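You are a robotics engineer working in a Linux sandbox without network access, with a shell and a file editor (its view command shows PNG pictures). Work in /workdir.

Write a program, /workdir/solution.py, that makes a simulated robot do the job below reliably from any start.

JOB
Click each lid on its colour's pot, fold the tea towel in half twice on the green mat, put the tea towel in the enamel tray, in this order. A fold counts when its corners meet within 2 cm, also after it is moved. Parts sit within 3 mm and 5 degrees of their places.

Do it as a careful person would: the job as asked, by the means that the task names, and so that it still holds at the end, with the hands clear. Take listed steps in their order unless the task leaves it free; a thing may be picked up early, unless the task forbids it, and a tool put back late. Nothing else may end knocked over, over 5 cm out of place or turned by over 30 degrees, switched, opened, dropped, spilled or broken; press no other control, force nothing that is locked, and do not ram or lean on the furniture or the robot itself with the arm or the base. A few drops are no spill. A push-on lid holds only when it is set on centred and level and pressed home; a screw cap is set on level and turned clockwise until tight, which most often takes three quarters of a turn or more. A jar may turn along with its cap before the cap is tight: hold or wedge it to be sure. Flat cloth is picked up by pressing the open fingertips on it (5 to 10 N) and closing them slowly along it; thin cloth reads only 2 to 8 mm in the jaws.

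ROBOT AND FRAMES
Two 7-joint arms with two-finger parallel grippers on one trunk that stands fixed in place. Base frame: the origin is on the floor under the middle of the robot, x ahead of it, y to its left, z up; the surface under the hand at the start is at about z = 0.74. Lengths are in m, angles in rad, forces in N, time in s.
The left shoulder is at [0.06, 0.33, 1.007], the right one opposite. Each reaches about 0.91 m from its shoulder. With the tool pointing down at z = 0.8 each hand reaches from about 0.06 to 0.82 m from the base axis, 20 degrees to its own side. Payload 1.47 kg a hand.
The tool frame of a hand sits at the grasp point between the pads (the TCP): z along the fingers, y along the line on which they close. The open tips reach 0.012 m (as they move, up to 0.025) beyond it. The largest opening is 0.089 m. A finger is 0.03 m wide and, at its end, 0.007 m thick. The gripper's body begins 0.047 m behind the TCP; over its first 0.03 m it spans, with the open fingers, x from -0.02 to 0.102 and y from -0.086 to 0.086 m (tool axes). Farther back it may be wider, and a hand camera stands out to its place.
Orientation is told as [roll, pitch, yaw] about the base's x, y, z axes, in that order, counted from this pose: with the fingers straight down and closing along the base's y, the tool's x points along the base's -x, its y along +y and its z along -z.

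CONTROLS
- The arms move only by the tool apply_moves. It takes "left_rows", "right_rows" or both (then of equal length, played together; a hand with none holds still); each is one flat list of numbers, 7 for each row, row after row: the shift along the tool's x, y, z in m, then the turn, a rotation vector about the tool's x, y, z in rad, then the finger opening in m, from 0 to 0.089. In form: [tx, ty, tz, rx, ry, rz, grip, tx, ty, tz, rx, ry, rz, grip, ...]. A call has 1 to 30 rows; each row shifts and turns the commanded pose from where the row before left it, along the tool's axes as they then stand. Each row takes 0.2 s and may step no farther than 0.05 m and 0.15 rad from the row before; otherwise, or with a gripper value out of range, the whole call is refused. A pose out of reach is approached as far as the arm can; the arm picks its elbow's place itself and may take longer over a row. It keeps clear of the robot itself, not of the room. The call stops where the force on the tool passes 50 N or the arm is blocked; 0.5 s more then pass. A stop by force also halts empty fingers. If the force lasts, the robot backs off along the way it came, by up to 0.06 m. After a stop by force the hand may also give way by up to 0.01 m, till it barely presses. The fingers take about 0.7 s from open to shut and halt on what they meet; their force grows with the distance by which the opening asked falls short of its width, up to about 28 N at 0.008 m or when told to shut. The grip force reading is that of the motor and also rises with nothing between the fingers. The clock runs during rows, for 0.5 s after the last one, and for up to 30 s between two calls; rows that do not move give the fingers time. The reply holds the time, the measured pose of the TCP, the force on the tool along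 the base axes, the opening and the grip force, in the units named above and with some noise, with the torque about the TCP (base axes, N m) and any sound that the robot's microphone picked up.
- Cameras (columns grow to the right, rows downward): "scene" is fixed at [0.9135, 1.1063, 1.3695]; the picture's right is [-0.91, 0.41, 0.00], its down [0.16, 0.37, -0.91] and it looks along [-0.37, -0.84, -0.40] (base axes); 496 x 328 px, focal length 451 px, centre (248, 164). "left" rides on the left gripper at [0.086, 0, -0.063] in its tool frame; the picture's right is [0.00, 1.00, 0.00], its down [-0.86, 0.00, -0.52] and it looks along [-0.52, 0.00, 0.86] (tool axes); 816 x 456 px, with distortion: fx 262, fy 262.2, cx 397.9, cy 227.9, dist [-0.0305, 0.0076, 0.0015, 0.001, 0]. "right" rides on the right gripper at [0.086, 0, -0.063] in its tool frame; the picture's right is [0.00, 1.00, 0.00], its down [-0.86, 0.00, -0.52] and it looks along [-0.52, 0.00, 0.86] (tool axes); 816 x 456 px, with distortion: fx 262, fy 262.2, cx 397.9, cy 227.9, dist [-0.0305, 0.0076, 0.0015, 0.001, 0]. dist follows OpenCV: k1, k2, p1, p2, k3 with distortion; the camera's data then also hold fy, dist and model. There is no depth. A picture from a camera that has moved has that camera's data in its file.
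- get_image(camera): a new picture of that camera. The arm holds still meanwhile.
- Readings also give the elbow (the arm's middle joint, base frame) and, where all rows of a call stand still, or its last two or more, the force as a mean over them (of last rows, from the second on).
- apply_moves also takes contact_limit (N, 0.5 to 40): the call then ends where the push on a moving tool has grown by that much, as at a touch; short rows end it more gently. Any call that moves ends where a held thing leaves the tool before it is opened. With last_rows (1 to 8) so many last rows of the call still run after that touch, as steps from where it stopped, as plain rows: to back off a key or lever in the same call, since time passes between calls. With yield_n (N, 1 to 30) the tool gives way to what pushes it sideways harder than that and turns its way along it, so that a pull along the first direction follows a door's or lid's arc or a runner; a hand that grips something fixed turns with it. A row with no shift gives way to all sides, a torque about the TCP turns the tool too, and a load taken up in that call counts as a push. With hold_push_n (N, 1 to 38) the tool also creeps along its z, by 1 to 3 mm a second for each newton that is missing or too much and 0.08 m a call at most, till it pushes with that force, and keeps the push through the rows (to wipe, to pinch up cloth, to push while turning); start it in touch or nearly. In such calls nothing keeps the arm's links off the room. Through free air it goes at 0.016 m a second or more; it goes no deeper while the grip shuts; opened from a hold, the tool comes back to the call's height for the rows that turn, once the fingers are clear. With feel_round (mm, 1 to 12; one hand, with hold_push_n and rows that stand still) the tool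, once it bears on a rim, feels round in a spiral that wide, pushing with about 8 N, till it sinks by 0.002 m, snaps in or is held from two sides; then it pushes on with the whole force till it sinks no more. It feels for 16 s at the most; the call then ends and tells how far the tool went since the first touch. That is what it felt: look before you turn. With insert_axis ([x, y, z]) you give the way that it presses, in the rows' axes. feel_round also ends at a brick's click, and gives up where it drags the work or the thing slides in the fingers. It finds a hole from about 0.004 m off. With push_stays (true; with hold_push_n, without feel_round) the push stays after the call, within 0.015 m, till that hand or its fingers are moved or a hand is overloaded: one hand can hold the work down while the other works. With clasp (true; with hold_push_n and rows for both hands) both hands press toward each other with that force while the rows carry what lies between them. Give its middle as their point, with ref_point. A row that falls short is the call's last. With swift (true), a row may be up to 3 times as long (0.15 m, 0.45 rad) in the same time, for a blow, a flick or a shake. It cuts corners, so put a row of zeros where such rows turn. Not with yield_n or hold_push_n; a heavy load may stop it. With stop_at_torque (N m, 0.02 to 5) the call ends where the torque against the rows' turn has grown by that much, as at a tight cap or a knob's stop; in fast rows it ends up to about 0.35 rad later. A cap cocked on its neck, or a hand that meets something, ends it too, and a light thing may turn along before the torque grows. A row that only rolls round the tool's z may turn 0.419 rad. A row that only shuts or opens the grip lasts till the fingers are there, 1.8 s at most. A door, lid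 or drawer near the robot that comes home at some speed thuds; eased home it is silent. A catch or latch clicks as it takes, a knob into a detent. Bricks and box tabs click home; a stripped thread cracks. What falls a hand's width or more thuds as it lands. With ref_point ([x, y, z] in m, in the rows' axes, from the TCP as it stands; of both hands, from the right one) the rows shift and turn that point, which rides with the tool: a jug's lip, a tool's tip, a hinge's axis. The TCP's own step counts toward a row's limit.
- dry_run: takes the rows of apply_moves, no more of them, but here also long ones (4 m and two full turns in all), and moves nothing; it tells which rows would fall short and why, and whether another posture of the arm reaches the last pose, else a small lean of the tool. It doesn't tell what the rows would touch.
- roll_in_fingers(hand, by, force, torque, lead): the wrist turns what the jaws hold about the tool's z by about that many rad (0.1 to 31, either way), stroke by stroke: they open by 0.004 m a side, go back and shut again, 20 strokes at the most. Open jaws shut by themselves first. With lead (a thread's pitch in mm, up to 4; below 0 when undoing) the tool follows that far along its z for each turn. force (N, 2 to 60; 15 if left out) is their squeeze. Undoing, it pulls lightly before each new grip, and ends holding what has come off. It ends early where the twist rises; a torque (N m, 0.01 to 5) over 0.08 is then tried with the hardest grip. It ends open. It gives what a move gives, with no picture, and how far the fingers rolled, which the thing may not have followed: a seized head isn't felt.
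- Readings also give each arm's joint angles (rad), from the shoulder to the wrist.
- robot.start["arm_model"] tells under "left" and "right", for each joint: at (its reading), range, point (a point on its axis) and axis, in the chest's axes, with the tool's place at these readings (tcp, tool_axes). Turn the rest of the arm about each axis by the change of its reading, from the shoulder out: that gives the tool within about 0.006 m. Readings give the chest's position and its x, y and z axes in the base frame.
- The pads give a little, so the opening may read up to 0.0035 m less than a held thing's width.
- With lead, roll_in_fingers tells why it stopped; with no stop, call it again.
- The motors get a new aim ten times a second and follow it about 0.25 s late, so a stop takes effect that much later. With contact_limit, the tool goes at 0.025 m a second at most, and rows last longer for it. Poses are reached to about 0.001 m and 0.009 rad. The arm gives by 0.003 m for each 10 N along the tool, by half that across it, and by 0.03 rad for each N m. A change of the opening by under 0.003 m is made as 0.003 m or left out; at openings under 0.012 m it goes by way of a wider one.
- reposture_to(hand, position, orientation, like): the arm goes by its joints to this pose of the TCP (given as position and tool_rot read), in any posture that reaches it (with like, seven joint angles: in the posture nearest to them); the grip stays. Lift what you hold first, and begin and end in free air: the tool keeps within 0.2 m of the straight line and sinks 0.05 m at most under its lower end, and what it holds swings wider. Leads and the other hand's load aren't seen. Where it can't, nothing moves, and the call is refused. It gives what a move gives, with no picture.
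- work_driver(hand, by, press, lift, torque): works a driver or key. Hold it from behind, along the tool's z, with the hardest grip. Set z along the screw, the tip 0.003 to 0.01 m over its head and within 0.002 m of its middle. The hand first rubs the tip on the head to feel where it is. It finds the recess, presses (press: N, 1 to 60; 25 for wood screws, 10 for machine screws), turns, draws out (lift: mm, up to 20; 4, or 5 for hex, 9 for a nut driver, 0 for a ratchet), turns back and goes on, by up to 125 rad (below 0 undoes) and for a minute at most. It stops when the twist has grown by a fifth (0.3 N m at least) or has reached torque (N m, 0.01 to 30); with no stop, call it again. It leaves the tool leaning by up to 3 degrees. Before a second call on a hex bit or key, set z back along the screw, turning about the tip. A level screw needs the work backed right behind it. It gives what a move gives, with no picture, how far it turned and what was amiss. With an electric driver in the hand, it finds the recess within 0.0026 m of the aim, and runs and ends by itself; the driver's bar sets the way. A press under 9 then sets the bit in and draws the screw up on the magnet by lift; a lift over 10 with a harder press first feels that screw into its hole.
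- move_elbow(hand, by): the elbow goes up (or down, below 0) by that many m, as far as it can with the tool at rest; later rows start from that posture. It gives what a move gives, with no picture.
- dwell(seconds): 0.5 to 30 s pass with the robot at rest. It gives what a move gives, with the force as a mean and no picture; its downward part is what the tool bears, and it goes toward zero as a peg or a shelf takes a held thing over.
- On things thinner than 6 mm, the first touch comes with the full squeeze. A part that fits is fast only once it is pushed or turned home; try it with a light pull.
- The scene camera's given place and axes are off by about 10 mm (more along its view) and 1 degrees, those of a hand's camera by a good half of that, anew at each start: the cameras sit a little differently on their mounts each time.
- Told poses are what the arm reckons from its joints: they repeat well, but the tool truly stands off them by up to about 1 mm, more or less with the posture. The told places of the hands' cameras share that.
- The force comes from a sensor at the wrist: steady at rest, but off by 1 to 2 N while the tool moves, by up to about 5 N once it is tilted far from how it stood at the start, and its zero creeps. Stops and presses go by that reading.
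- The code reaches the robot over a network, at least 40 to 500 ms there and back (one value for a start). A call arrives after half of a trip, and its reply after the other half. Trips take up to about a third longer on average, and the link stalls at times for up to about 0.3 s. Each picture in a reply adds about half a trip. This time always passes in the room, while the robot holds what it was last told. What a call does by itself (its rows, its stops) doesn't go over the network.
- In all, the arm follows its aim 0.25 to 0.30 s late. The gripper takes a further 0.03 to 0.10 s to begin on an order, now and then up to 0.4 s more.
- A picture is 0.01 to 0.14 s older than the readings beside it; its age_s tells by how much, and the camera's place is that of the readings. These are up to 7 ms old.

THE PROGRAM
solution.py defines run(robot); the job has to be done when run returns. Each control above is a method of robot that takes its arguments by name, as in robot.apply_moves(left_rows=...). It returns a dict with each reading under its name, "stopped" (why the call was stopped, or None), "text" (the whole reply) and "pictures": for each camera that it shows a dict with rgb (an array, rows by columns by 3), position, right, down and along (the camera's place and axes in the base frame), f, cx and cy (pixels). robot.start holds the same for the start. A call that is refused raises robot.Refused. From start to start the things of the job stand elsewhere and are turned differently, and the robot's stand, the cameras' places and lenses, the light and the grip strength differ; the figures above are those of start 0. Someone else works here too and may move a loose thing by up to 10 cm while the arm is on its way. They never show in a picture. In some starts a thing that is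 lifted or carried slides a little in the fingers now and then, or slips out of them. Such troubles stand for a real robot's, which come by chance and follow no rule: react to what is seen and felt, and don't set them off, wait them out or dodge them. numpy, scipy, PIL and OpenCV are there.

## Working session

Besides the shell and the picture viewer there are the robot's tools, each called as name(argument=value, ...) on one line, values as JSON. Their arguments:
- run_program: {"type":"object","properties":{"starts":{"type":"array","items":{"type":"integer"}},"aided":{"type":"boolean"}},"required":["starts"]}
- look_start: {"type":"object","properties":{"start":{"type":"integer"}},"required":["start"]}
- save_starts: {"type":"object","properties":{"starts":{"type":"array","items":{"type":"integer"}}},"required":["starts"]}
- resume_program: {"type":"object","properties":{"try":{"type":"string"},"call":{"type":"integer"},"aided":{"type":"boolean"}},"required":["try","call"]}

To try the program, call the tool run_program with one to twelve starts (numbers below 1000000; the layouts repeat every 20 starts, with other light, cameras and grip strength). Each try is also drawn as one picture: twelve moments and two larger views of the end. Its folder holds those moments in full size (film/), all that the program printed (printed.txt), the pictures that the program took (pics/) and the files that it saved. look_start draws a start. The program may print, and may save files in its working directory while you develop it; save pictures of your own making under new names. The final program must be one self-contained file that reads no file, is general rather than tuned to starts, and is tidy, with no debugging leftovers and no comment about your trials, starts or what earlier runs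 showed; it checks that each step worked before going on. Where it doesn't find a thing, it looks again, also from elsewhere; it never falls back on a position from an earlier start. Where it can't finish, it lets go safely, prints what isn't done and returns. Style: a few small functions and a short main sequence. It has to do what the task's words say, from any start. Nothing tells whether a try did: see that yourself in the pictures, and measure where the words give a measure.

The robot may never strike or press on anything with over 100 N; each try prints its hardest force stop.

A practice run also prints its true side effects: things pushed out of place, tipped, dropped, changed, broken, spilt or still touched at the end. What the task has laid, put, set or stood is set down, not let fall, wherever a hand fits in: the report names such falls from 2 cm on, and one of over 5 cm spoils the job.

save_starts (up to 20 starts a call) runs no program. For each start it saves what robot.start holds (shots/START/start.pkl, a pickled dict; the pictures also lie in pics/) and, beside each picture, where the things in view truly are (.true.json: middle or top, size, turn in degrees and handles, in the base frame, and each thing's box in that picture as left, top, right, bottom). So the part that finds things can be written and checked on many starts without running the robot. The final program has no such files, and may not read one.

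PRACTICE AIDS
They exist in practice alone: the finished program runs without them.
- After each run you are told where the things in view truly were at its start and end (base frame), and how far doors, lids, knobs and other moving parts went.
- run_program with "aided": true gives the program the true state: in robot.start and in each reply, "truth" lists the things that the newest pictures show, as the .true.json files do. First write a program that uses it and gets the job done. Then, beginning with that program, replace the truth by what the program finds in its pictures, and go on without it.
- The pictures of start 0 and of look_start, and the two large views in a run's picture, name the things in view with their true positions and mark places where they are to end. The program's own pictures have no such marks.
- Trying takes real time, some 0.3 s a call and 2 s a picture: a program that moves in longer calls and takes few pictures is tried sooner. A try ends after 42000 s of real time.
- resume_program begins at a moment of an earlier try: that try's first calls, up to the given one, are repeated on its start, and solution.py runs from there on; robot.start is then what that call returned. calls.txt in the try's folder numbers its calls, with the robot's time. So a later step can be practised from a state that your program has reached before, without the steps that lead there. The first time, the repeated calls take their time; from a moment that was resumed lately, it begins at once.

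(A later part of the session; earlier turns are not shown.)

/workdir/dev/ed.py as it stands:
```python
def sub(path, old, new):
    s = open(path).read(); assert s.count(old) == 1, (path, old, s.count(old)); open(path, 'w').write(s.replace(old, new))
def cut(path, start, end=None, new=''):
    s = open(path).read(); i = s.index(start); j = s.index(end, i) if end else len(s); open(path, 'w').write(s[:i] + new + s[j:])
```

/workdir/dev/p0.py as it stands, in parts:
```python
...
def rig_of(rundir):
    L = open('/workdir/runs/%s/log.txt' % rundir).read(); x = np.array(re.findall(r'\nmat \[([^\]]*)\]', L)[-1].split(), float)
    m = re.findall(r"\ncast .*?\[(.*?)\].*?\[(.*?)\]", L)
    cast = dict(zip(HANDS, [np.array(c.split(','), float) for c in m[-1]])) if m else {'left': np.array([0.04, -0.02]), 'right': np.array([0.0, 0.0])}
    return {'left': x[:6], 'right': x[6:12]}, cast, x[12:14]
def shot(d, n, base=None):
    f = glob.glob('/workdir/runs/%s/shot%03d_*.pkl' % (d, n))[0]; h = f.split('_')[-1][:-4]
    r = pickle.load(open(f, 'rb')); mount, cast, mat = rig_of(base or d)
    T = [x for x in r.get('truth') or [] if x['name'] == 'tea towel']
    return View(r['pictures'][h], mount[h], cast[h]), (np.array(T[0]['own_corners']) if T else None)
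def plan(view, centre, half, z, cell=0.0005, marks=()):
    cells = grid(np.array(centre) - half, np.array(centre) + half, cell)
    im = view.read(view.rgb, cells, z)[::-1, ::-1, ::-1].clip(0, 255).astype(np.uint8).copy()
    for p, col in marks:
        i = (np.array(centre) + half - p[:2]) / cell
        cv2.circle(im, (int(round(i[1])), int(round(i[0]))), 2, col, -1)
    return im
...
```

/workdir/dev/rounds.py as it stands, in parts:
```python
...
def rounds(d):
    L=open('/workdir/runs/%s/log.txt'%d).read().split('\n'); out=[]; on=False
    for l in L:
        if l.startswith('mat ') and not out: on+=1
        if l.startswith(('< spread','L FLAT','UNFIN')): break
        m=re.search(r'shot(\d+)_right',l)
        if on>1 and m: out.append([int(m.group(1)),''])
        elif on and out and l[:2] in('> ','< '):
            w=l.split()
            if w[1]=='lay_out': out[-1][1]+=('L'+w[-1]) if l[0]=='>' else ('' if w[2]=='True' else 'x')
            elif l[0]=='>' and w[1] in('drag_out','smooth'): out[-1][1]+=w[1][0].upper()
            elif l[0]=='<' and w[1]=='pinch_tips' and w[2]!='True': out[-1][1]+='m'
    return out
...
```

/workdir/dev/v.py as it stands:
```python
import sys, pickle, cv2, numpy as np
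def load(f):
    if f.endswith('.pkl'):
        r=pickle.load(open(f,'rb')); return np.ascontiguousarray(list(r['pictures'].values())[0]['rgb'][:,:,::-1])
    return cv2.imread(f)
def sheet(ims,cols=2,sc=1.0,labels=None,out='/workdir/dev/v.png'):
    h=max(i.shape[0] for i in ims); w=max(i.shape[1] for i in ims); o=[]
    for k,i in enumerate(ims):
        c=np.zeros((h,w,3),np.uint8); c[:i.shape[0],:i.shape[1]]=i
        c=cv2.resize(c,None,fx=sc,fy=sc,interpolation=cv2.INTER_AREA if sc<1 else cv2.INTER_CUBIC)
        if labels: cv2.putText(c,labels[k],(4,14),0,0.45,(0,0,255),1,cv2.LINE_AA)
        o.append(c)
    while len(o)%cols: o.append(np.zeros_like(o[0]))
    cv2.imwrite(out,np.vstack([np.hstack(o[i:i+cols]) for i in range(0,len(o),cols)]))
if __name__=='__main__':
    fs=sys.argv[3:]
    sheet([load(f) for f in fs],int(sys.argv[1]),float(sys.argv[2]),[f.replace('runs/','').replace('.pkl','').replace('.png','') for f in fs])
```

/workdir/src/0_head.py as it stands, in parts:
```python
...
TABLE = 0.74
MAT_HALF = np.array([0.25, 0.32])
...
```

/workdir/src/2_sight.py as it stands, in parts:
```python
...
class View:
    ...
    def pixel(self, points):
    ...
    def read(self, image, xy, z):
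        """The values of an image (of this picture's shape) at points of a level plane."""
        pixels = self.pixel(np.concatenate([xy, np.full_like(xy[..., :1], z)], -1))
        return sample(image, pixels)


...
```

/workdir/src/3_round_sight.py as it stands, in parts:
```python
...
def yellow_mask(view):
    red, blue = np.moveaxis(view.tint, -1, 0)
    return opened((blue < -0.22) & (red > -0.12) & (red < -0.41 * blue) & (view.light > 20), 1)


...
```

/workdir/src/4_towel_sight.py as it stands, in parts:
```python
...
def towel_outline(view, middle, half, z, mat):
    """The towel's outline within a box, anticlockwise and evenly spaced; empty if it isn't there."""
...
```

View /workdir/dev/v.png

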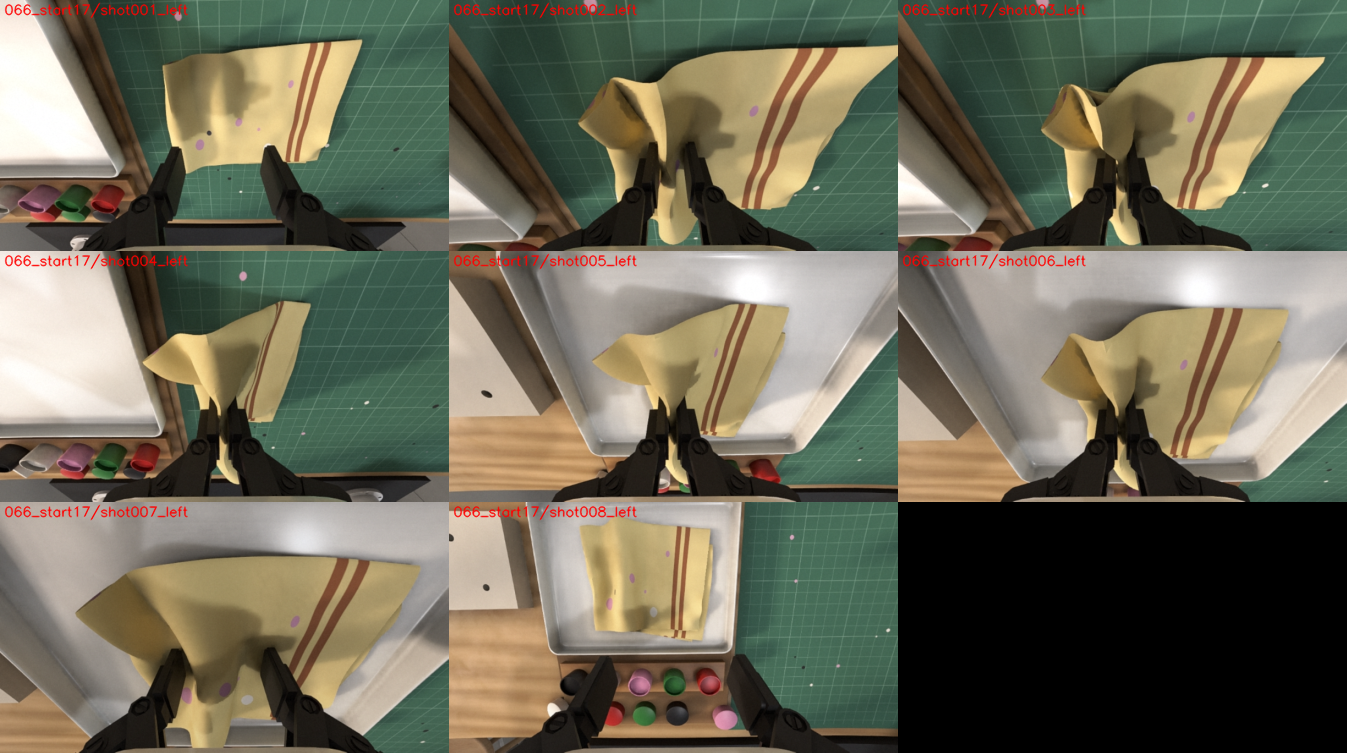

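```bash
cd /workdir; for s in 141 142 143 145 147 148 151 154 157; do echo "== $s"; awk '/^> fold_second/{on=1} on' runs/076_start$s/log.txt | grep -B2 -E "^< (take_overhang|hand_over)|^< slide_to_edge" | grep -vE "^--|^< (take|hand)" | sed -E 's/real [0-9]+ //; s/F\[[^]]*\] //g; s/\] \[[^]]*\] gap/] g/g; s/ open .*//' | cut -c1-170 | head -7; grep -E "^< look_for_edge|^> take_over" runs/076_start$s/log.txt | tr '\n' ' '; echo; done
```

```text
== 141
  #227 t=392.4 l [0.5014, 0.28, 1.0204] g 0.0889 0.1 r [0.3802, -0.3775, 0.9491] g 0.0889 0.1   D[7, 8, 432, 435, 433, 434] Z[1, -12, -6, 3]
  #228 shot044_right [[0.389, -0.16, 0.741], [0.388, -0.592, 0.728], [0.382, -0.593, 0.734], [0.382, -0.158, 0.743]]
< slide_to_edge ([0.4612, -0.3755], [0.0007, 1.0], 0.4395, 0.1607)
  #231 t=397.4 r [0.4462, -0.5609, 0.7812] g 0.0749 0.0   D[7, 5, 434, 436, 434, 436] Z[1, 9, 11, 3]
  #232 t=399.8 r [0.4461, -0.5905, 0.7652] g 0.0029 27.7   D[7, 5, 430, 434, 432, 432] Z[1, 19, 22, 3]
  #243 t=422.2 l [0.5011, 0.2794, 1.0201] g 0.0889 0.0 r [0.4306, -0.515, 0.9493] g 0.0889 0.0   D[10, 5, 19, 13, 18, 17] Z[-11, 6, 2, -11]
  #244 shot046_right [[0.409, -0.58, 0.729], [0.407, -0.589, 0.746], [0.406, -0.593, 0.742], [0.407, -0.59, 0.729]]
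< look_for_edge None > take_overhang 0.4460 > take_overhang 0.4284 
== 142
  #263 t=464.8 l [0.3986, 0.2288, 1.0202] g 0.0889 0.0 r [0.3391, -0.4276, 0.9493] g 0.0889 0.2   D[24, 7, 434, 420, 436, 418] Z[1, -2, -8, 1]
  #264 shot044_right [[0.345, -0.205, 0.741], [0.345, -0.639, 0.738], [0.349, -0.641, 0.732], [0.363, -0.221, 0.741]]
< slide_to_edge ([0.422, -0.4242], [0.0026, 1.0], 0.4369, 0.1595)
  #267 t=470.1 r [0.406, -0.6086, 0.7807] g 0.0749 0.0   D[24, 7, 434, 423, 439, 418] Z[1, 10, 7, 1]
  #268 t=472.5 r [0.4068, -0.6391, 0.7653] g 0.0028 27.7   D[24, 5, 435, 423, 438, 420] Z[1, 13, 13, 1]
  #279 t=494.0 l [0.4005, 0.2295, 1.0198] g 0.0889 0.1 r [0.3892, -0.5651, 0.9488] g 0.0886 0.1   D[21, 7, 17, 31, 23, 27] Z[-12, 4, 11, -11]
  #280 shot046_right [[0.358, -0.639, 0.728], [0.364, -0.644, 0.744], [0.363, -0.642, 0.751], [0.369, -0.621, 0.729]]
< look_for_edge None > take_overhang 0.4064 > take_overhang 0.3831 
== 143
  #230 t=434.6 l [0.4482, 0.2817, 1.021] g 0.0888 0.3 r [0.3399, -0.3774, 0.9486] g 0.0883 0.0   D[2, 4, 435, 432, 434, 433] Z[1, -6, -5, 2]
  #231 shot044_right [[0.345, -0.156, 0.741], [0.35, -0.591, 0.734], [0.346, -0.59, 0.735], [0.343, -0.158, 0.742]]
< slide_to_edge ([0.421, -0.375], [-0.0004, 1.0], 0.4359, 0.1572)
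  #234 t=440.8 r [0.4054, -0.5605, 0.781] g 0.0757 0.1   D[2, 3, 435, 432, 434, 433] Z[1, 11, 10, 2]
  #235 t=443.3 r [0.4066, -0.5897, 0.7641] g 0.0037 6.4   D[2, 23, 425, 432, 434, 424] Z[1, -13, 3, 2]
  #246 t=467.0 l [0.4494, 0.2807, 1.02] g 0.0888 0.0 r [0.3899, -0.5155, 0.9484] g 0.0883 0.0   D[3, 11, 29, 18, 19, 28] Z[-9, 20, 10, -8]
  #247 shot046_right [[0.363, -0.586, 0.731], [0.364, -0.584, 0.76], [0.362, -0.59, 0.75], [0.365, -0.589, 0.732]]
< look_for_edge None > take_overhang 0.4061 > take_overhang 0.3816 
== 145
  #254 t=486.8 l [0.4497, 0.3319, 1.0194] g 0.0889 0.0 r [0.3406, -0.3265, 0.9482] g 0.0889 0.0   D[17, 8, 432, 424, 431, 425] Z[-11, 1, 5, 5]
  #255 shot044_right [[0.347, -0.541, 0.729], [0.352, -0.109, 0.741], [0.345, -0.11, 0.745], [0.348, -0.534, 0.745]]
< slide_to_edge ([0.4226, -0.3241], [0.0013, 1.0], 0.4384, 0.1598)
  #258 t=493.0 r [0.407, -0.5101, 0.7796] g 0.0748 0.2   D[11, 8, 435, 423, 434, 424] Z[6, 1, 5, 9]
  #259 t=495.4 r [0.4079, -0.5393, 0.7659] g 0.0029 28.0   D[17, 8, 433, 417, 432, 418] Z[12, 1, 5, 20]
  #270 t=519.2 l [0.4491, 0.3324, 1.0198] g 0.0889 0.0 r [0.3905, -0.4668, 0.9488] g 0.0889 0.2   D[5, 11, 35, 27, 29, 34] Z[20, -13, -9, 17]
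  #271 shot046_right [[0.368, -0.54, 0.76], [0.364, -0.527, 0.727], [0.363, -0.538, 0.731], [0.372, -0.541, 0.757]]
< look_for_edge None > take_overhang 0.4073 > take_overhang 0.3854 
== 147
  #236 t=425.2 l [0.5497, 0.3312, 1.0214] g 0.0887 0.0 r [0.431, -0.325, 0.9489] g 0.0885 0.0   D[10, 5, 434, 435, 437, 432] Z[-10, 4, 6, 0]
  #237 shot042_right [[0.434, -0.54, 0.73], [0.439, -0.106, 0.744], [0.435, -0.103, 0.746], [0.432, -0.538, 0.74]]
< slide_to_edge ([0.5102, -0.3227], [0.0033, 1.0], 0.4399, 0.1585)
  #240 t=431.7 r [0.4941, -0.5096, 0.7805] g 0.0745 0.1   D[6, 5, 438, 435, 441, 432] Z[3, 4, 6, 4]
  #241 t=434.2 r [0.4949, -0.5393, 0.7655] g 0.0027 27.7   D[4, 5, 435, 436, 438, 433] Z[12, 4, 6, 14]
  #252 t=458.4 l [0.5499, 0.3291, 1.02] g 0.0887 0.0 r [0.479, -0.4648, 0.9487] g 0.0885 0.2   D[6, 7, 16, 6, 12, 11] Z[7, -9, -5, 1]
  #253 shot044_right [[0.452, -0.54, 0.747], [0.455, -0.536, 0.731], [0.451, -0.541, 0.735], [0.451, -0.54, 0.741]]
< look_for_edge None > take_overhang 0.4944 > take_overhang 0.4742 
== 148
  #211 t=379.5 l [0.3991, 0.2811, 1.0196] g 0.0888 0.1 r [0.3418, -0.3757, 0.9492] g 0.0888 0.0   D[5, 14, 433, 438, 438, 433] Z[1, -9, 1, 3]
  #212 shot039_right [[0.349, -0.157, 0.741], [0.352, -0.59, 0.731], [0.343, -0.595, 0.741], [0.344, -0.157, 0.743]]
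< slide_to_edge ([0.4216, -0.3739], [0.0013, 1.0], 0.4378, 0.1597)
  #215 t=384.4 r [0.4065, -0.56, 0.7804] g 0.0747 0.1   D[5, 13, 435, 437, 437, 435] Z[1, 2, 11, 3]
  #216 t=386.8 r [0.4071, -0.5884, 0.7654] g 0.0030 27.9   D[5, 13, 435, 434, 435, 434] Z[1, 11, 21, 2]
  #227 t=411.4 l [0.3987, 0.2819, 1.0209] g 0.0888 0.1 r [0.3907, -0.5141, 0.9491] g 0.0884 0.0   D[11, 12, 21, 4, 13, 16] Z[-12, 9, -2, -6]
  #228 shot041_right [[0.363, -0.582, 0.728], [0.367, -0.587, 0.749], [0.362, -0.591, 0.738], [0.364, -0.592, 0.734]]
< look_for_edge None > take_overhang 0.4063 > take_overhang 0.3847 
== 151
  #353 t=728.1 l [0.4498, 0.3797, 1.0202] g 0.0889 0.0 r [0.34, -0.2761, 0.9485] g 0.0884 0.0   D[6, 8, 430, 435, 432, 433] Z[1, -1, -2, 3]
  #354 shot065_right [[0.347, -0.059, 0.741], [0.35, -0.489, 0.739], [0.342, -0.491, 0.738], [0.342, -0.056, 0.743]]
< slide_to_edge ([0.4205, -0.273], [-0.0027, 1.0], 0.4400, 0.1605)
  #357 t=735.8 r [0.4057, -0.4621, 0.7798] g 0.0744 0.1   D[6, 7, 430, 436, 433, 433] Z[1, 4, 2, 3]
  #358 t=738.5 r [0.4064, -0.4889, 0.7645] g 0.0029 27.9   D[6, 14, 431, 434, 431, 434] Z[1, 6, 16, 3]
  #369 t=764.9 l [0.4503, 0.3802, 1.0199] g 0.0889 0.0 r [0.3896, -0.4156, 0.9483] g 0.0884 0.1   D[5, 18, 25, 10, 12, 27] Z[-5, 19, 5, -5]
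  #370 shot067_right [[0.366, -0.486, 0.735], [0.372, -0.482, 0.759], [0.366, -0.493, 0.745], [0.363, -0.491, 0.735]]
< look_for_edge None > take_overhang 0.4061 > take_overhang 0.3858 
== 154
  #399 t=882.0 l [0.6494, 0.3316, 1.0201] g 0.0889 0.1 r [0.5291, -0.3263, 0.9475] g 0.0889 0.0   D[11, 8, 432, 427, 437, 422] Z[1, -12, -9, 1]
  #400 shot058_right [[0.537, -0.103, 0.741], [0.543, -0.535, 0.728], [0.537, -0.54, 0.731], [0.532, -0.113, 0.741]]
< slide_to_edge ([0.6122, -0.3222], [-0.0045, 1.0], 0.4386, 0.1586)
  #403 t=888.9 r [0.5976, -0.5089, 0.7804] g 0.0749 0.0   D[11, 8, 435, 429, 439, 425] Z[1, -7, -3, 1]
  #404 t=891.5 r [0.6002, -0.5382, 0.7673] g 0.0027 23.0   D[9, 18, 434, 430, 439, 425] Z[1, -3, 10, 1]
  #415 t=917.6 l [0.6498, 0.3315, 1.0205] g 0.0889 0.1 r [0.5791, -0.4666, 0.9473] g 0.0889 0.1   D[10, 17, 37, 23, 26, 35] Z[-12, 24, 13, -10]
  #416 shot060_right [[0.551, -0.53, 0.728], [0.563, -0.529, 0.764], [0.553, -0.539, 0.753], [0.558, -0.537, 0.73]]
< look_for_edge None > take_overhang 0.5982 > take_overhang 0.5771 
== 157
  #196 t=347.3 l [0.3487, 0.2792, 1.0205] g 0.0888 0.0 r [0.3385, -0.377, 0.9483] g 0.0883 0.1   D[7, 5, 436, 434, 439, 431] Z[1, 0, 0, 4]
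  #197 shot038_right [[0.35, -0.152, 0.741], [0.348, -0.588, 0.74], [0.343, -0.591, 0.74], [0.345, -0.157, 0.744]]
< slide_to_edge ([0.4224, -0.3735], [0.0093, 1.0], 0.4388, 0.1598)
  #200 t=352.5 r [0.4057, -0.5587, 0.7801] g 0.0744 0.0   D[7, 7, 433, 434, 439, 428] Z[1, 11, 12, 4]
  #201 t=355.1 r [0.4059, -0.5898, 0.7655] g 0.0029 27.8   D[7, 7, 432, 433, 438, 427] Z[1, 16, 19, 4]
  #212 t=379.1 l [0.3495, 0.2796, 1.0202] g 0.0888 0.1 r [0.3889, -0.5168, 0.9489] g 0.0888 0.1   D[9, 10, 18, 10, 15, 14] Z[-11, 4, 2, -8]
  #213 shot040_right [[0.359, -0.584, 0.729], [0.37, -0.586, 0.744], [0.362, -0.592, 0.742], [0.364, -0.592, 0.732]]
< look_for_edge None > take_overhang 0.4053 > take_overhang 0.3835 
```

```bash
cd /workdir; python3 - <<'E'
import sys; sys.path.insert(0,'dev')
from ed import *
sub('dev/rounds.py',"        if l.startswith('mat ') and not out: on+=1\n","        if l.startswith('> spread'): on=2\n")
sub('dev/rounds.py',"('< spread','L FLAT','UNFIN')","('< spread','L FLAT','UNFIN','! MISHAP spread')")
E
python3 dev/rounds.py 8 0.0033 076_start140; cp dev/v.png dev/v1.png; python3 dev/rounds.py 8 0.0033 076_start149; cp dev/v.png dev/v2.png;  python3 dev/rounds.py 8 0.0033 076_start146; python3 - <<'E'
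import sys
sys.argv=['x']; __name__='y'
exec(open('/workdir/dev/rounds.py').read())
for s in (140,141,142,143,145,146,147,148,149,151,154,157): print(s,' '.join(a or '-' for n,a in rounds('076_start%d'%s)))
E
```

```text
140 D L1 L1 L-1 L-1 L-1 L-1 L-1 L-1 L-1 L-1 L-1x L1 L1 L-1 L-1 L-1 L-1 L1 L-1 L-1 L-1 L-1x SS SS SS - L1 L-1 L-1 L-1 L-1 L-1x
141 D L1 L1 L-1 SS -
142 D L1 L-1 SS S S - L1 L-1 SS -
143 D L1 L1 L-1 SS -
145 D L1 D L1 L1 L1 D L1 L1 SS -
146 D m D L1 L1 L-1 SS SS S - L1 L-1x L1 L-1x D L1 L1 L1 D L1 L1 L1 D L1 L1 L-1 SS S S - L1 L-1 SS SS SS - L1 L-1 SS S S -
147 D L1 L1 L-1x L-1 L-1 L1 SS -
148 D L1 L1 L-1 SS -
149 D D L1 L1 L1x D L1 L1 L1 D L1 L1 L-1 SS - L1 L-1 L-1 SS - L1 L-1 L-1 L-1x L-1 L-1 L-1 L-1 L-1 L-1x L-1 L-1
151 D L1 L1 L-1 SS S S - L1 L-1 SS S - L1 L-1 SS -
154 D L1 L1x L-1 L-1 L-1 L-1 L-1 L-1 L-1 L-1 L1 L1 L-1 SS S S - L1 L-1x L-1 L1 SS S S -
157 D L1 L-1 SS -
```

View /workdir/dev/v1.png

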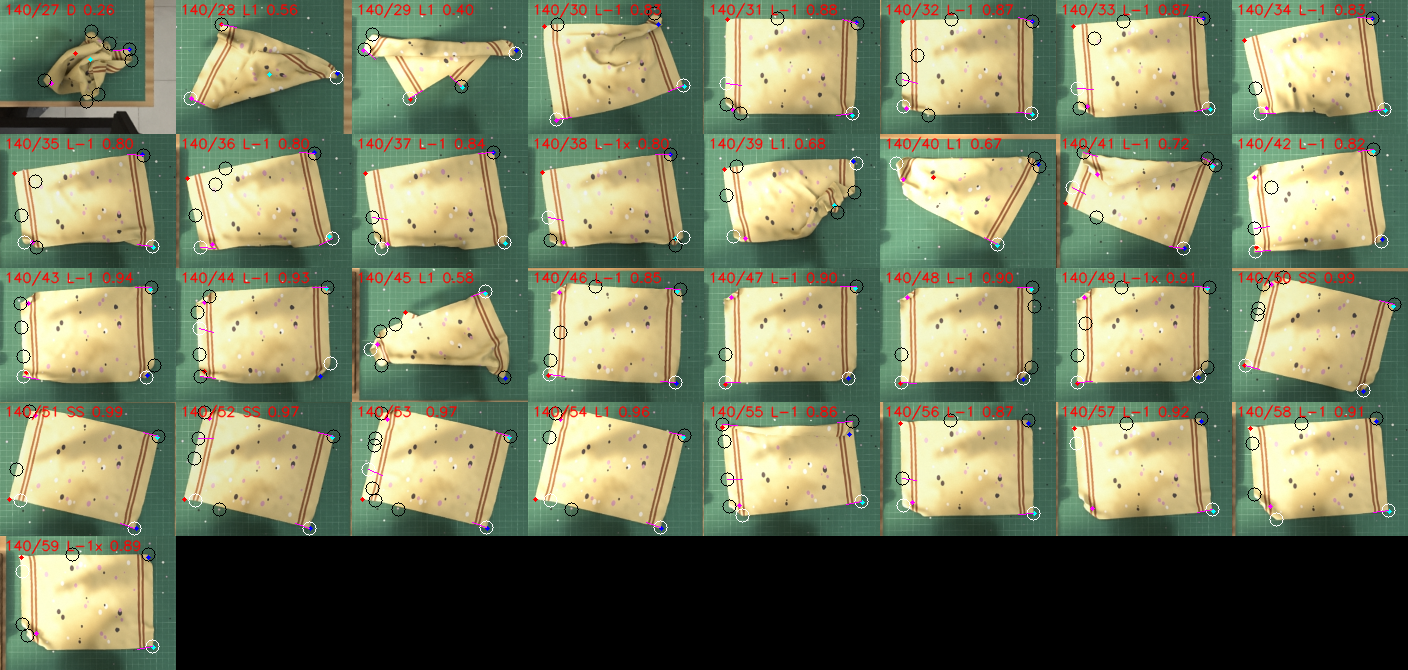

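View /workdir/dev/v2.png

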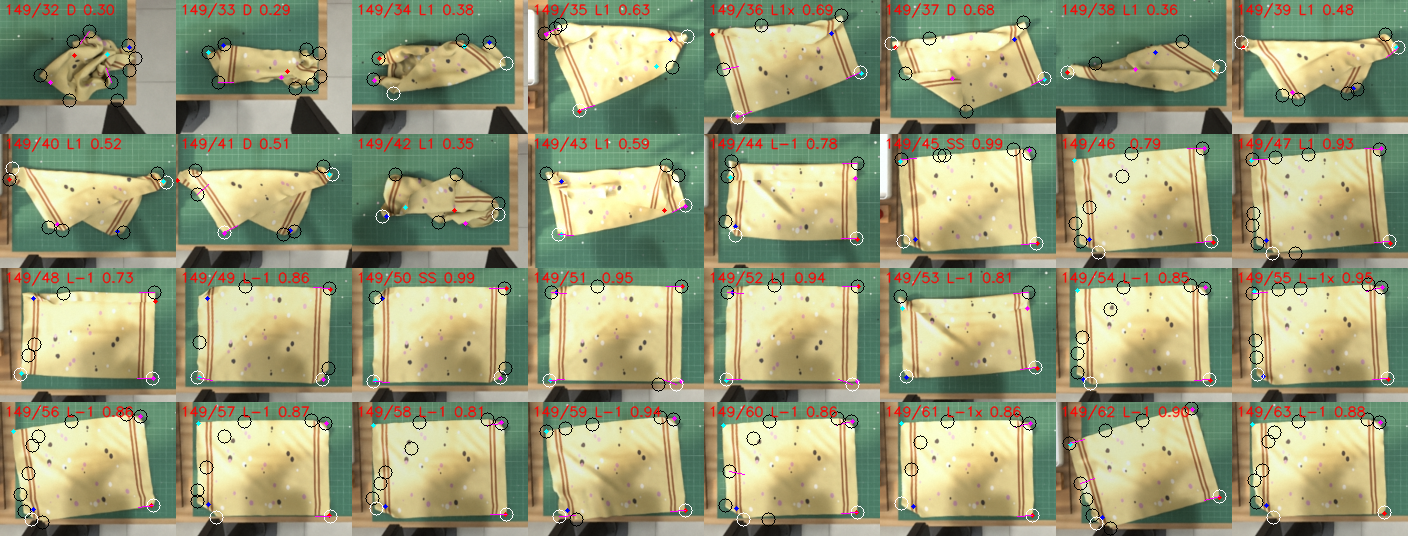

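View /workdir/dev/v.png

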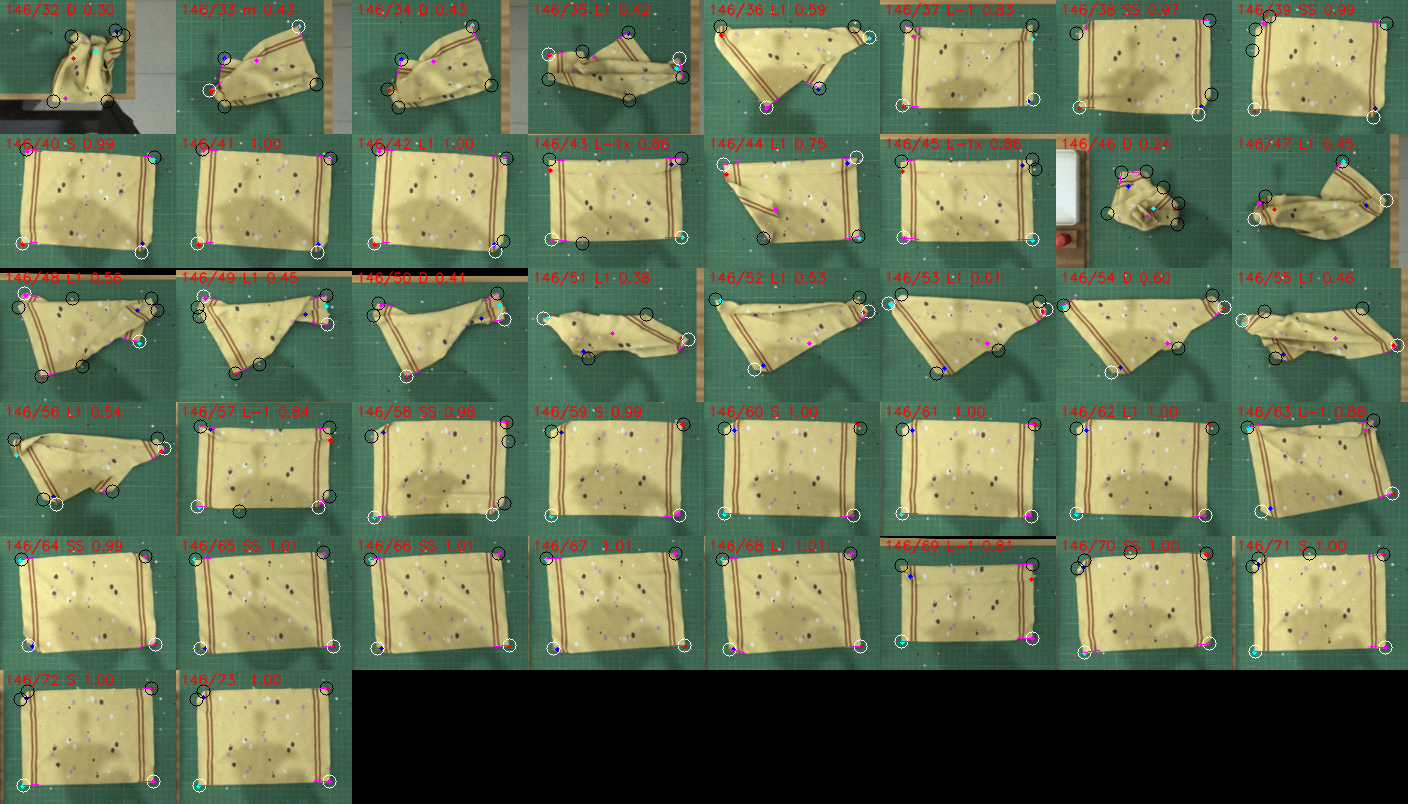

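```bash
cd /workdir; cat dev/l0.py; cat > /tmp/a.py <<'E'
exec(open('/workdir/dev/p0.py').read())
ims=[]
for d,n in (('076_start140',31),('076_start149',57),('076_start154',36)):
    v,C=shot(d,n); mat=rig_of(d)[2]; print(d,rig_of(d)[1])
    o=towel_outline(v,mat,MAT_HALF+0.1,TABLE+0.003,mat)
    im=v.rgb[:,:,::-1].copy()
    for p in v.pixel(np.c_[o,np.full(len(o),TABLE+0.003)]): im[int(p[1]),int(p[0])]=(0,0,255)
    m=np.dstack([yellow_mask(v)*255,(v.tint[...,0]>-0.15)*255,np.zeros_like(v.light)]).astype(np.uint8)
    ims+=[im[50:400,150:650],m[50:400,150:650]]
    c=v.pixel(C.mean(0)).astype(int)
    for dx in range(-130,-20,10): print(dx,v.rgb[c[1],c[0]+dx],v.tint[c[1],c[0]+dx].round(2))
sheet(ims,2,1.2)
E
python3 /tmp/a.py
```

```text
import sys,glob,pickle,time,os; sys.path.insert(0,'/workdir/dev')
import numpy as np
for f in sorted(glob.glob('/workdir/src/[0-7]_*.py')): exec(compile(open(f).read(),f,'exec'))
np.set_printoptions(precision=2,suppress=True,linewidth=220,sign=' ')
class R0:
    def __init__(s,st): s.start=st
def load(d,n,ncal):
    s=int(d.split('start')[1]); st=pickle.load(open(f'/workdir/shots/{s}/start.pkl','rb'))
    rig=Rig(R0(st)); V=[(h,st['pictures'][h]) for h in HANDS]; TT=[]
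    for f in sorted(glob.glob(f'/workdir/runs/{d}/shot*.pkl'))[:n]:
        r=pickle.load(open(f,'rb')); h=f.split('_')[-1][:-4]
        if h=='scene': continue
        V.append((h,r['pictures'][h])); TT+=r['truth']
    cf=f'/tmp/cal_{d}_{ncal}.pkl'
    if os.path.exists(cf): rig.mount,rig.cast,rig.mat=pickle.load(open(cf,'rb'))
    else:
        calibrate(rig,[(h,View(p,np.zeros(6),0)) for h,p in V[:ncal+2]]); pickle.dump((rig.mount,rig.cast,rig.mat),open(cf,'wb'))
    V=[(h,View(p,rig.mount[h],rig.cast[h])) for h,p in V]
    mat=np.array([t for t in TT if t['name']=='green mat'][0]['top'])
    L={tuple(t['centre']):t['tilt'] for t in TT if t['name']=='pot lid'}
    L=dict(zip(('pink','black','green','red','white'),sorted(L.items(),key=lambda a:a[0][1])))
    P={c:mat[:2]+[-0.115,0.49+k*0.056] for c,k in zip(('pink','black','green','red','white'),(0,2,-1,-2,1))}
    return rig,V,mat,L,P
076_start140 {'left': array([ 0.04, -0.05]), 'right': array([ 0.04, -0.03])}
-130 [ 110  156  122] [-0.38 -0.21]
-120 [ 112  156  120] [-0.36 -0.22]
-110 [ 249  251  209] [-0.05 -0.15]
-100 [ 237  197  146] [ 0.14 -0.26]
-90 [ 223  181  131] [ 0.16 -0.27]
-80 [ 247  248  203] [-0.04 -0.16]
-70 [ 245  248  203] [-0.05 -0.16]
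-60 [ 246  249  208] [-0.05 -0.14]
-50 [ 249  251  205] [-0.05 -0.16]
-40 [ 246  248  202] [-0.05 -0.16]
-30 [ 246  248  212] [-0.05 -0.12]
076_start149 {'left': array([ 0.05, -0.02]), 'right': array([ 0.04, -0.04])}
-130 [ 178  147  107] [ 0.14 -0.26]
-120 [  77  112   91] [-0.38 -0.16]
-110 [ 232  215  153] [ 0.03 -0.29]
-100 [ 190  147   98] [ 0.19 -0.34]
-90 [ 233  202  153] [ 0.1  -0.23]
-80 [ 245  250  206] [-0.06 -0.14]
-70 [ 243  249  219] [-0.07 -0.09]
-60 [ 247  250  202] [-0.06 -0.16]
-50 [ 246  245  188] [-0.04 -0.22]
-40 [ 246  240  186] [-0.02 -0.2 ]
-30 [ 244  235  172] [-0.01 -0.26]
076_start154 {'left': array([ 0.  ,  0.01]), 'right': array([ 0.01, -0.01])}
-130 [  71  113   94] [-0.46 -0.17]
-120 [  70  114   93] [-0.46 -0.18]
-110 [  74  115   96] [-0.45 -0.17]
-100 [ 225  219  168] [ 0.   -0.27]
-90 [ 230  213  153] [ 0.07 -0.32]
-80 [ 236  209  154] [ 0.13 -0.3 ]
-70 [ 215  199  142] [ 0.07 -0.33]
-60 [ 176  161  113] [ 0.08 -0.34]
-50 [ 167  152  105] [ 0.08 -0.34]
-40 [ 165  152  105] [ 0.07 -0.35]
-30 [ 164  152  104] [ 0.07 -0.35]
```

View /workdir/dev/v.png

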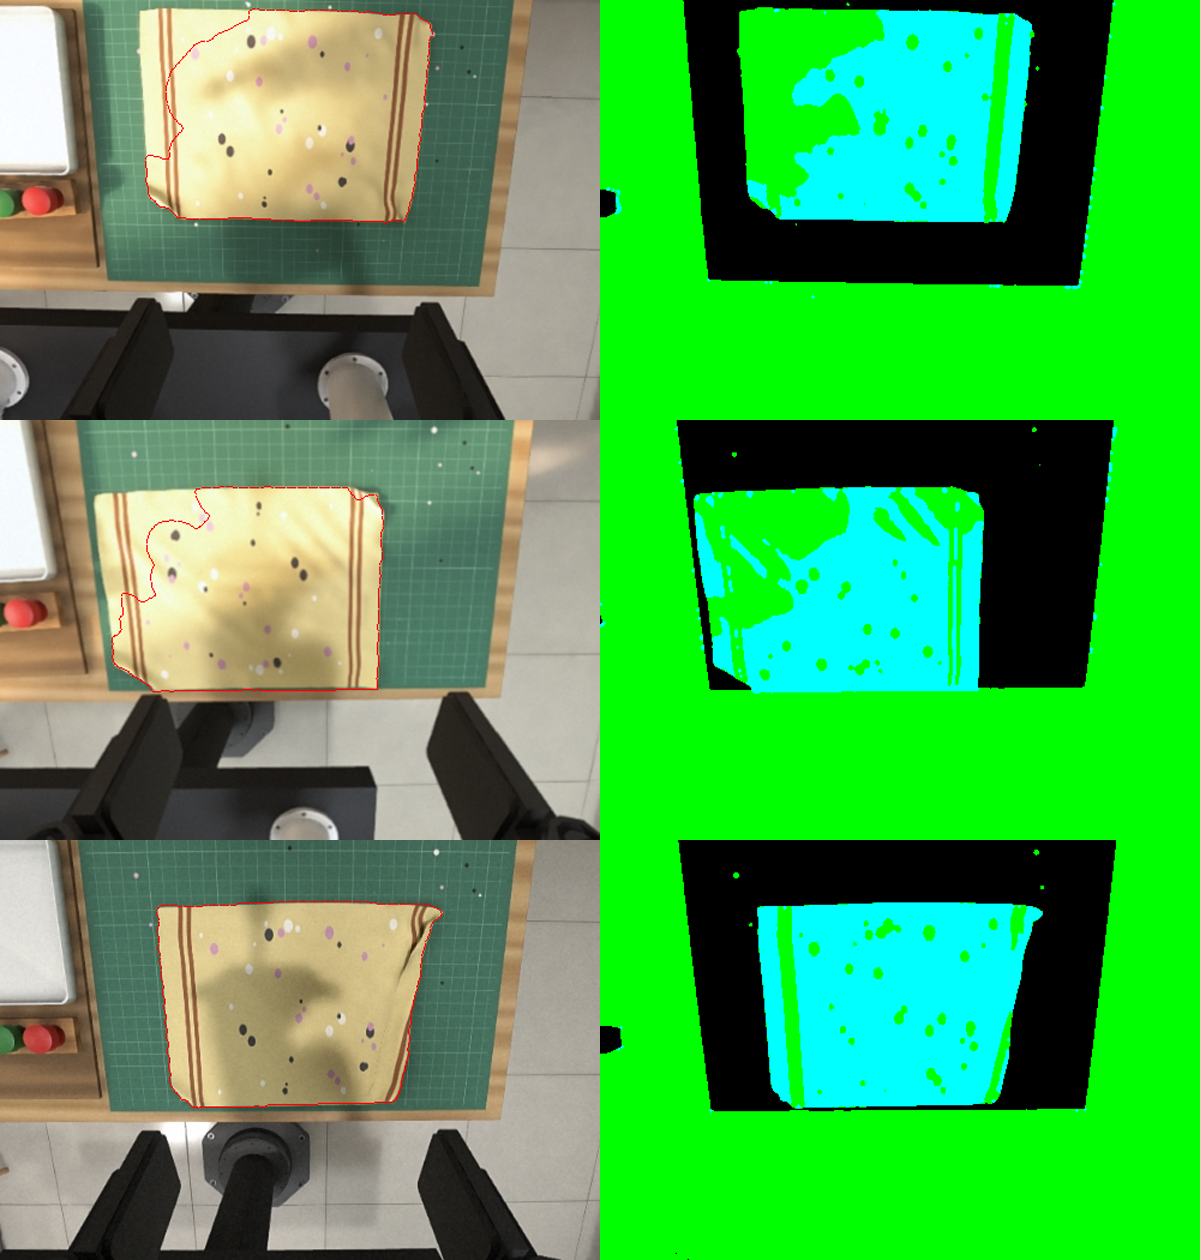

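```bash
cd /workdir; for s in 149 154; do grep -n -B4 -A3 -E "passed 50|force on the tool|by force" runs/076_start$s/log.txt | grep -v shot | sed -E 's/real [0-9]+ //' | cut -c1-330 | head -12; echo; done; cat > /tmp/a.py <<'E'
exec(open('/workdir/dev/p0.py').read())
ims=[];labs=[]
for d,k,ns in (('076_start146',1,(37,38,39,40,41,43,57,58,59,61,63,64,65,67,69,70,71,73)),('076_start149',1,(44,45,46,48,49,50,51,53,54,57,58,63))):
  for n in ns:
    v,C=shot(d,n); ims.append(plan(v,C[k,:2],np.array([0.06,0.06]),TABLE+0.003,0.0006,[(C[k],(255,0,0))])); labs.append('%d z%d'%(n,1e3*(C[k,2]-.74)))
sheet(ims,6,1.0,labs)
E
python3 /tmp/a.py
```

```text
34-  #19 t=20.7 l [0.4026, 0.1, 0.8427] [0.0, 0.25, -1.57] F[-0.4, -0.2, -0.1] gap 0.0888 0.0   
36-> pick_lid green, [0.4063, 0.1688], 4.7124
37-  #21 t=23.1 l [0.4071, 0.1675, 0.7979] [0.0, 0.0, -1.57] F[0.0, -0.1, 0.2] gap 0.0560 0.0   
38:  #22 t=26.1 l [0.4063, 0.1681, 0.7717] [0.0, 0.0, -1.57] F[-0.2, 0.1, 0.0] gap 0.0560 0.0 {'contact_limit': 3} stopped in row 11 (left hand): the force on the tool changed by as much as was asked; the commanded pose now lies on the row's line, as far along as the tool got 
39-  #23 t=27.8 l [0.4059, 0.1697, 0.7738] [-0.0, -0.01, -1.57] F[0.1, 0.3, 0.2] gap 0.0560 0.1   
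40-  #24 t=29.3 l [0.4059, 0.1697, 0.7739] [-0.0, -0.01, -1.57] F[-0.1, 0.4, 0.3] gap 0.0423 27.8   
41-  #25 t=30.5 l [0.406, 0.1688, 0.81] [0.0, -0.0, -1.57] F[-0.1, 0.1, 0.1] gap 0.0423 27.7   
--
43-< pick_lid [0.0009, -0.0005]
44-  #27 t=32.6 l [0.4848, 0.1135, 0.8273] [-0.0, 0.0, -1.54] F[-0.5, -0.2, 0.4] gap 0.0423 28.0   
45-> seat_lid [0.4844, 0.1138]
46-  #28 t=33.5 l [0.4845, 0.1144, 0.8189] [-0.0, 0.0, -1.54] F[-0.1, -0.2, 0.2] gap 0.0423 28.1   

34-  #19 t=23.6 l [0.5533, 0.2526, 0.8431] [0.0, 0.25, -1.57] F[-0.3, 0.0, -0.1] gap 0.0889 0.0   
36-> pick_lid green, [0.5556, 0.3202], 4.7124
37-  #21 t=25.5 l [0.5561, 0.3209, 0.7982] [0.0, 0.0, -1.57] F[-0.2, 0.3, 0.1] gap 0.0559 0.1   
38:  #22 t=28.5 l [0.5567, 0.3193, 0.7708] [0.0, 0.0, -1.57] F[-0.2, 0.0, 0.3] gap 0.0559 0.3 {'contact_limit': 3} stopped in row 12 (left hand): the force on the tool changed by as much as was asked; the commanded pose now lies on the row's line, as far along as the tool got 
39-  #23 t=30.2 l [0.554, 0.3191, 0.773] [0.0, 0.0, -1.57] F[-0.2, 0.1, -0.4] gap 0.0559 0.0   
40-  #24 t=31.8 l [0.5538, 0.3191, 0.7733] [0.0, 0.0, -1.57] F[0.0, 0.2, -0.2] gap 0.0426 23.3   
41-  #25 t=33.2 l [0.5556, 0.3203, 0.8097] [-0.0, 0.0, -1.57] F[0.0, 0.3, -0.3] gap 0.0426 23.0   
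--
43-< pick_lid [-0.0011, -0.0005]
44-  #27 t=35.4 l [0.6349, 0.2634, 0.8272] [0.0, 0.0, -1.55] F[0.2, 0.5, -0.2] gap 0.0414 23.6   
45-> seat_lid [0.6344, 0.2631]
46-  #28 t=36.4 l [0.6344, 0.2626, 0.8198] [0.0, -0.0, -1.55] F[-0.1, 0.5, -0.2] gap 0.0414 22.7   
```

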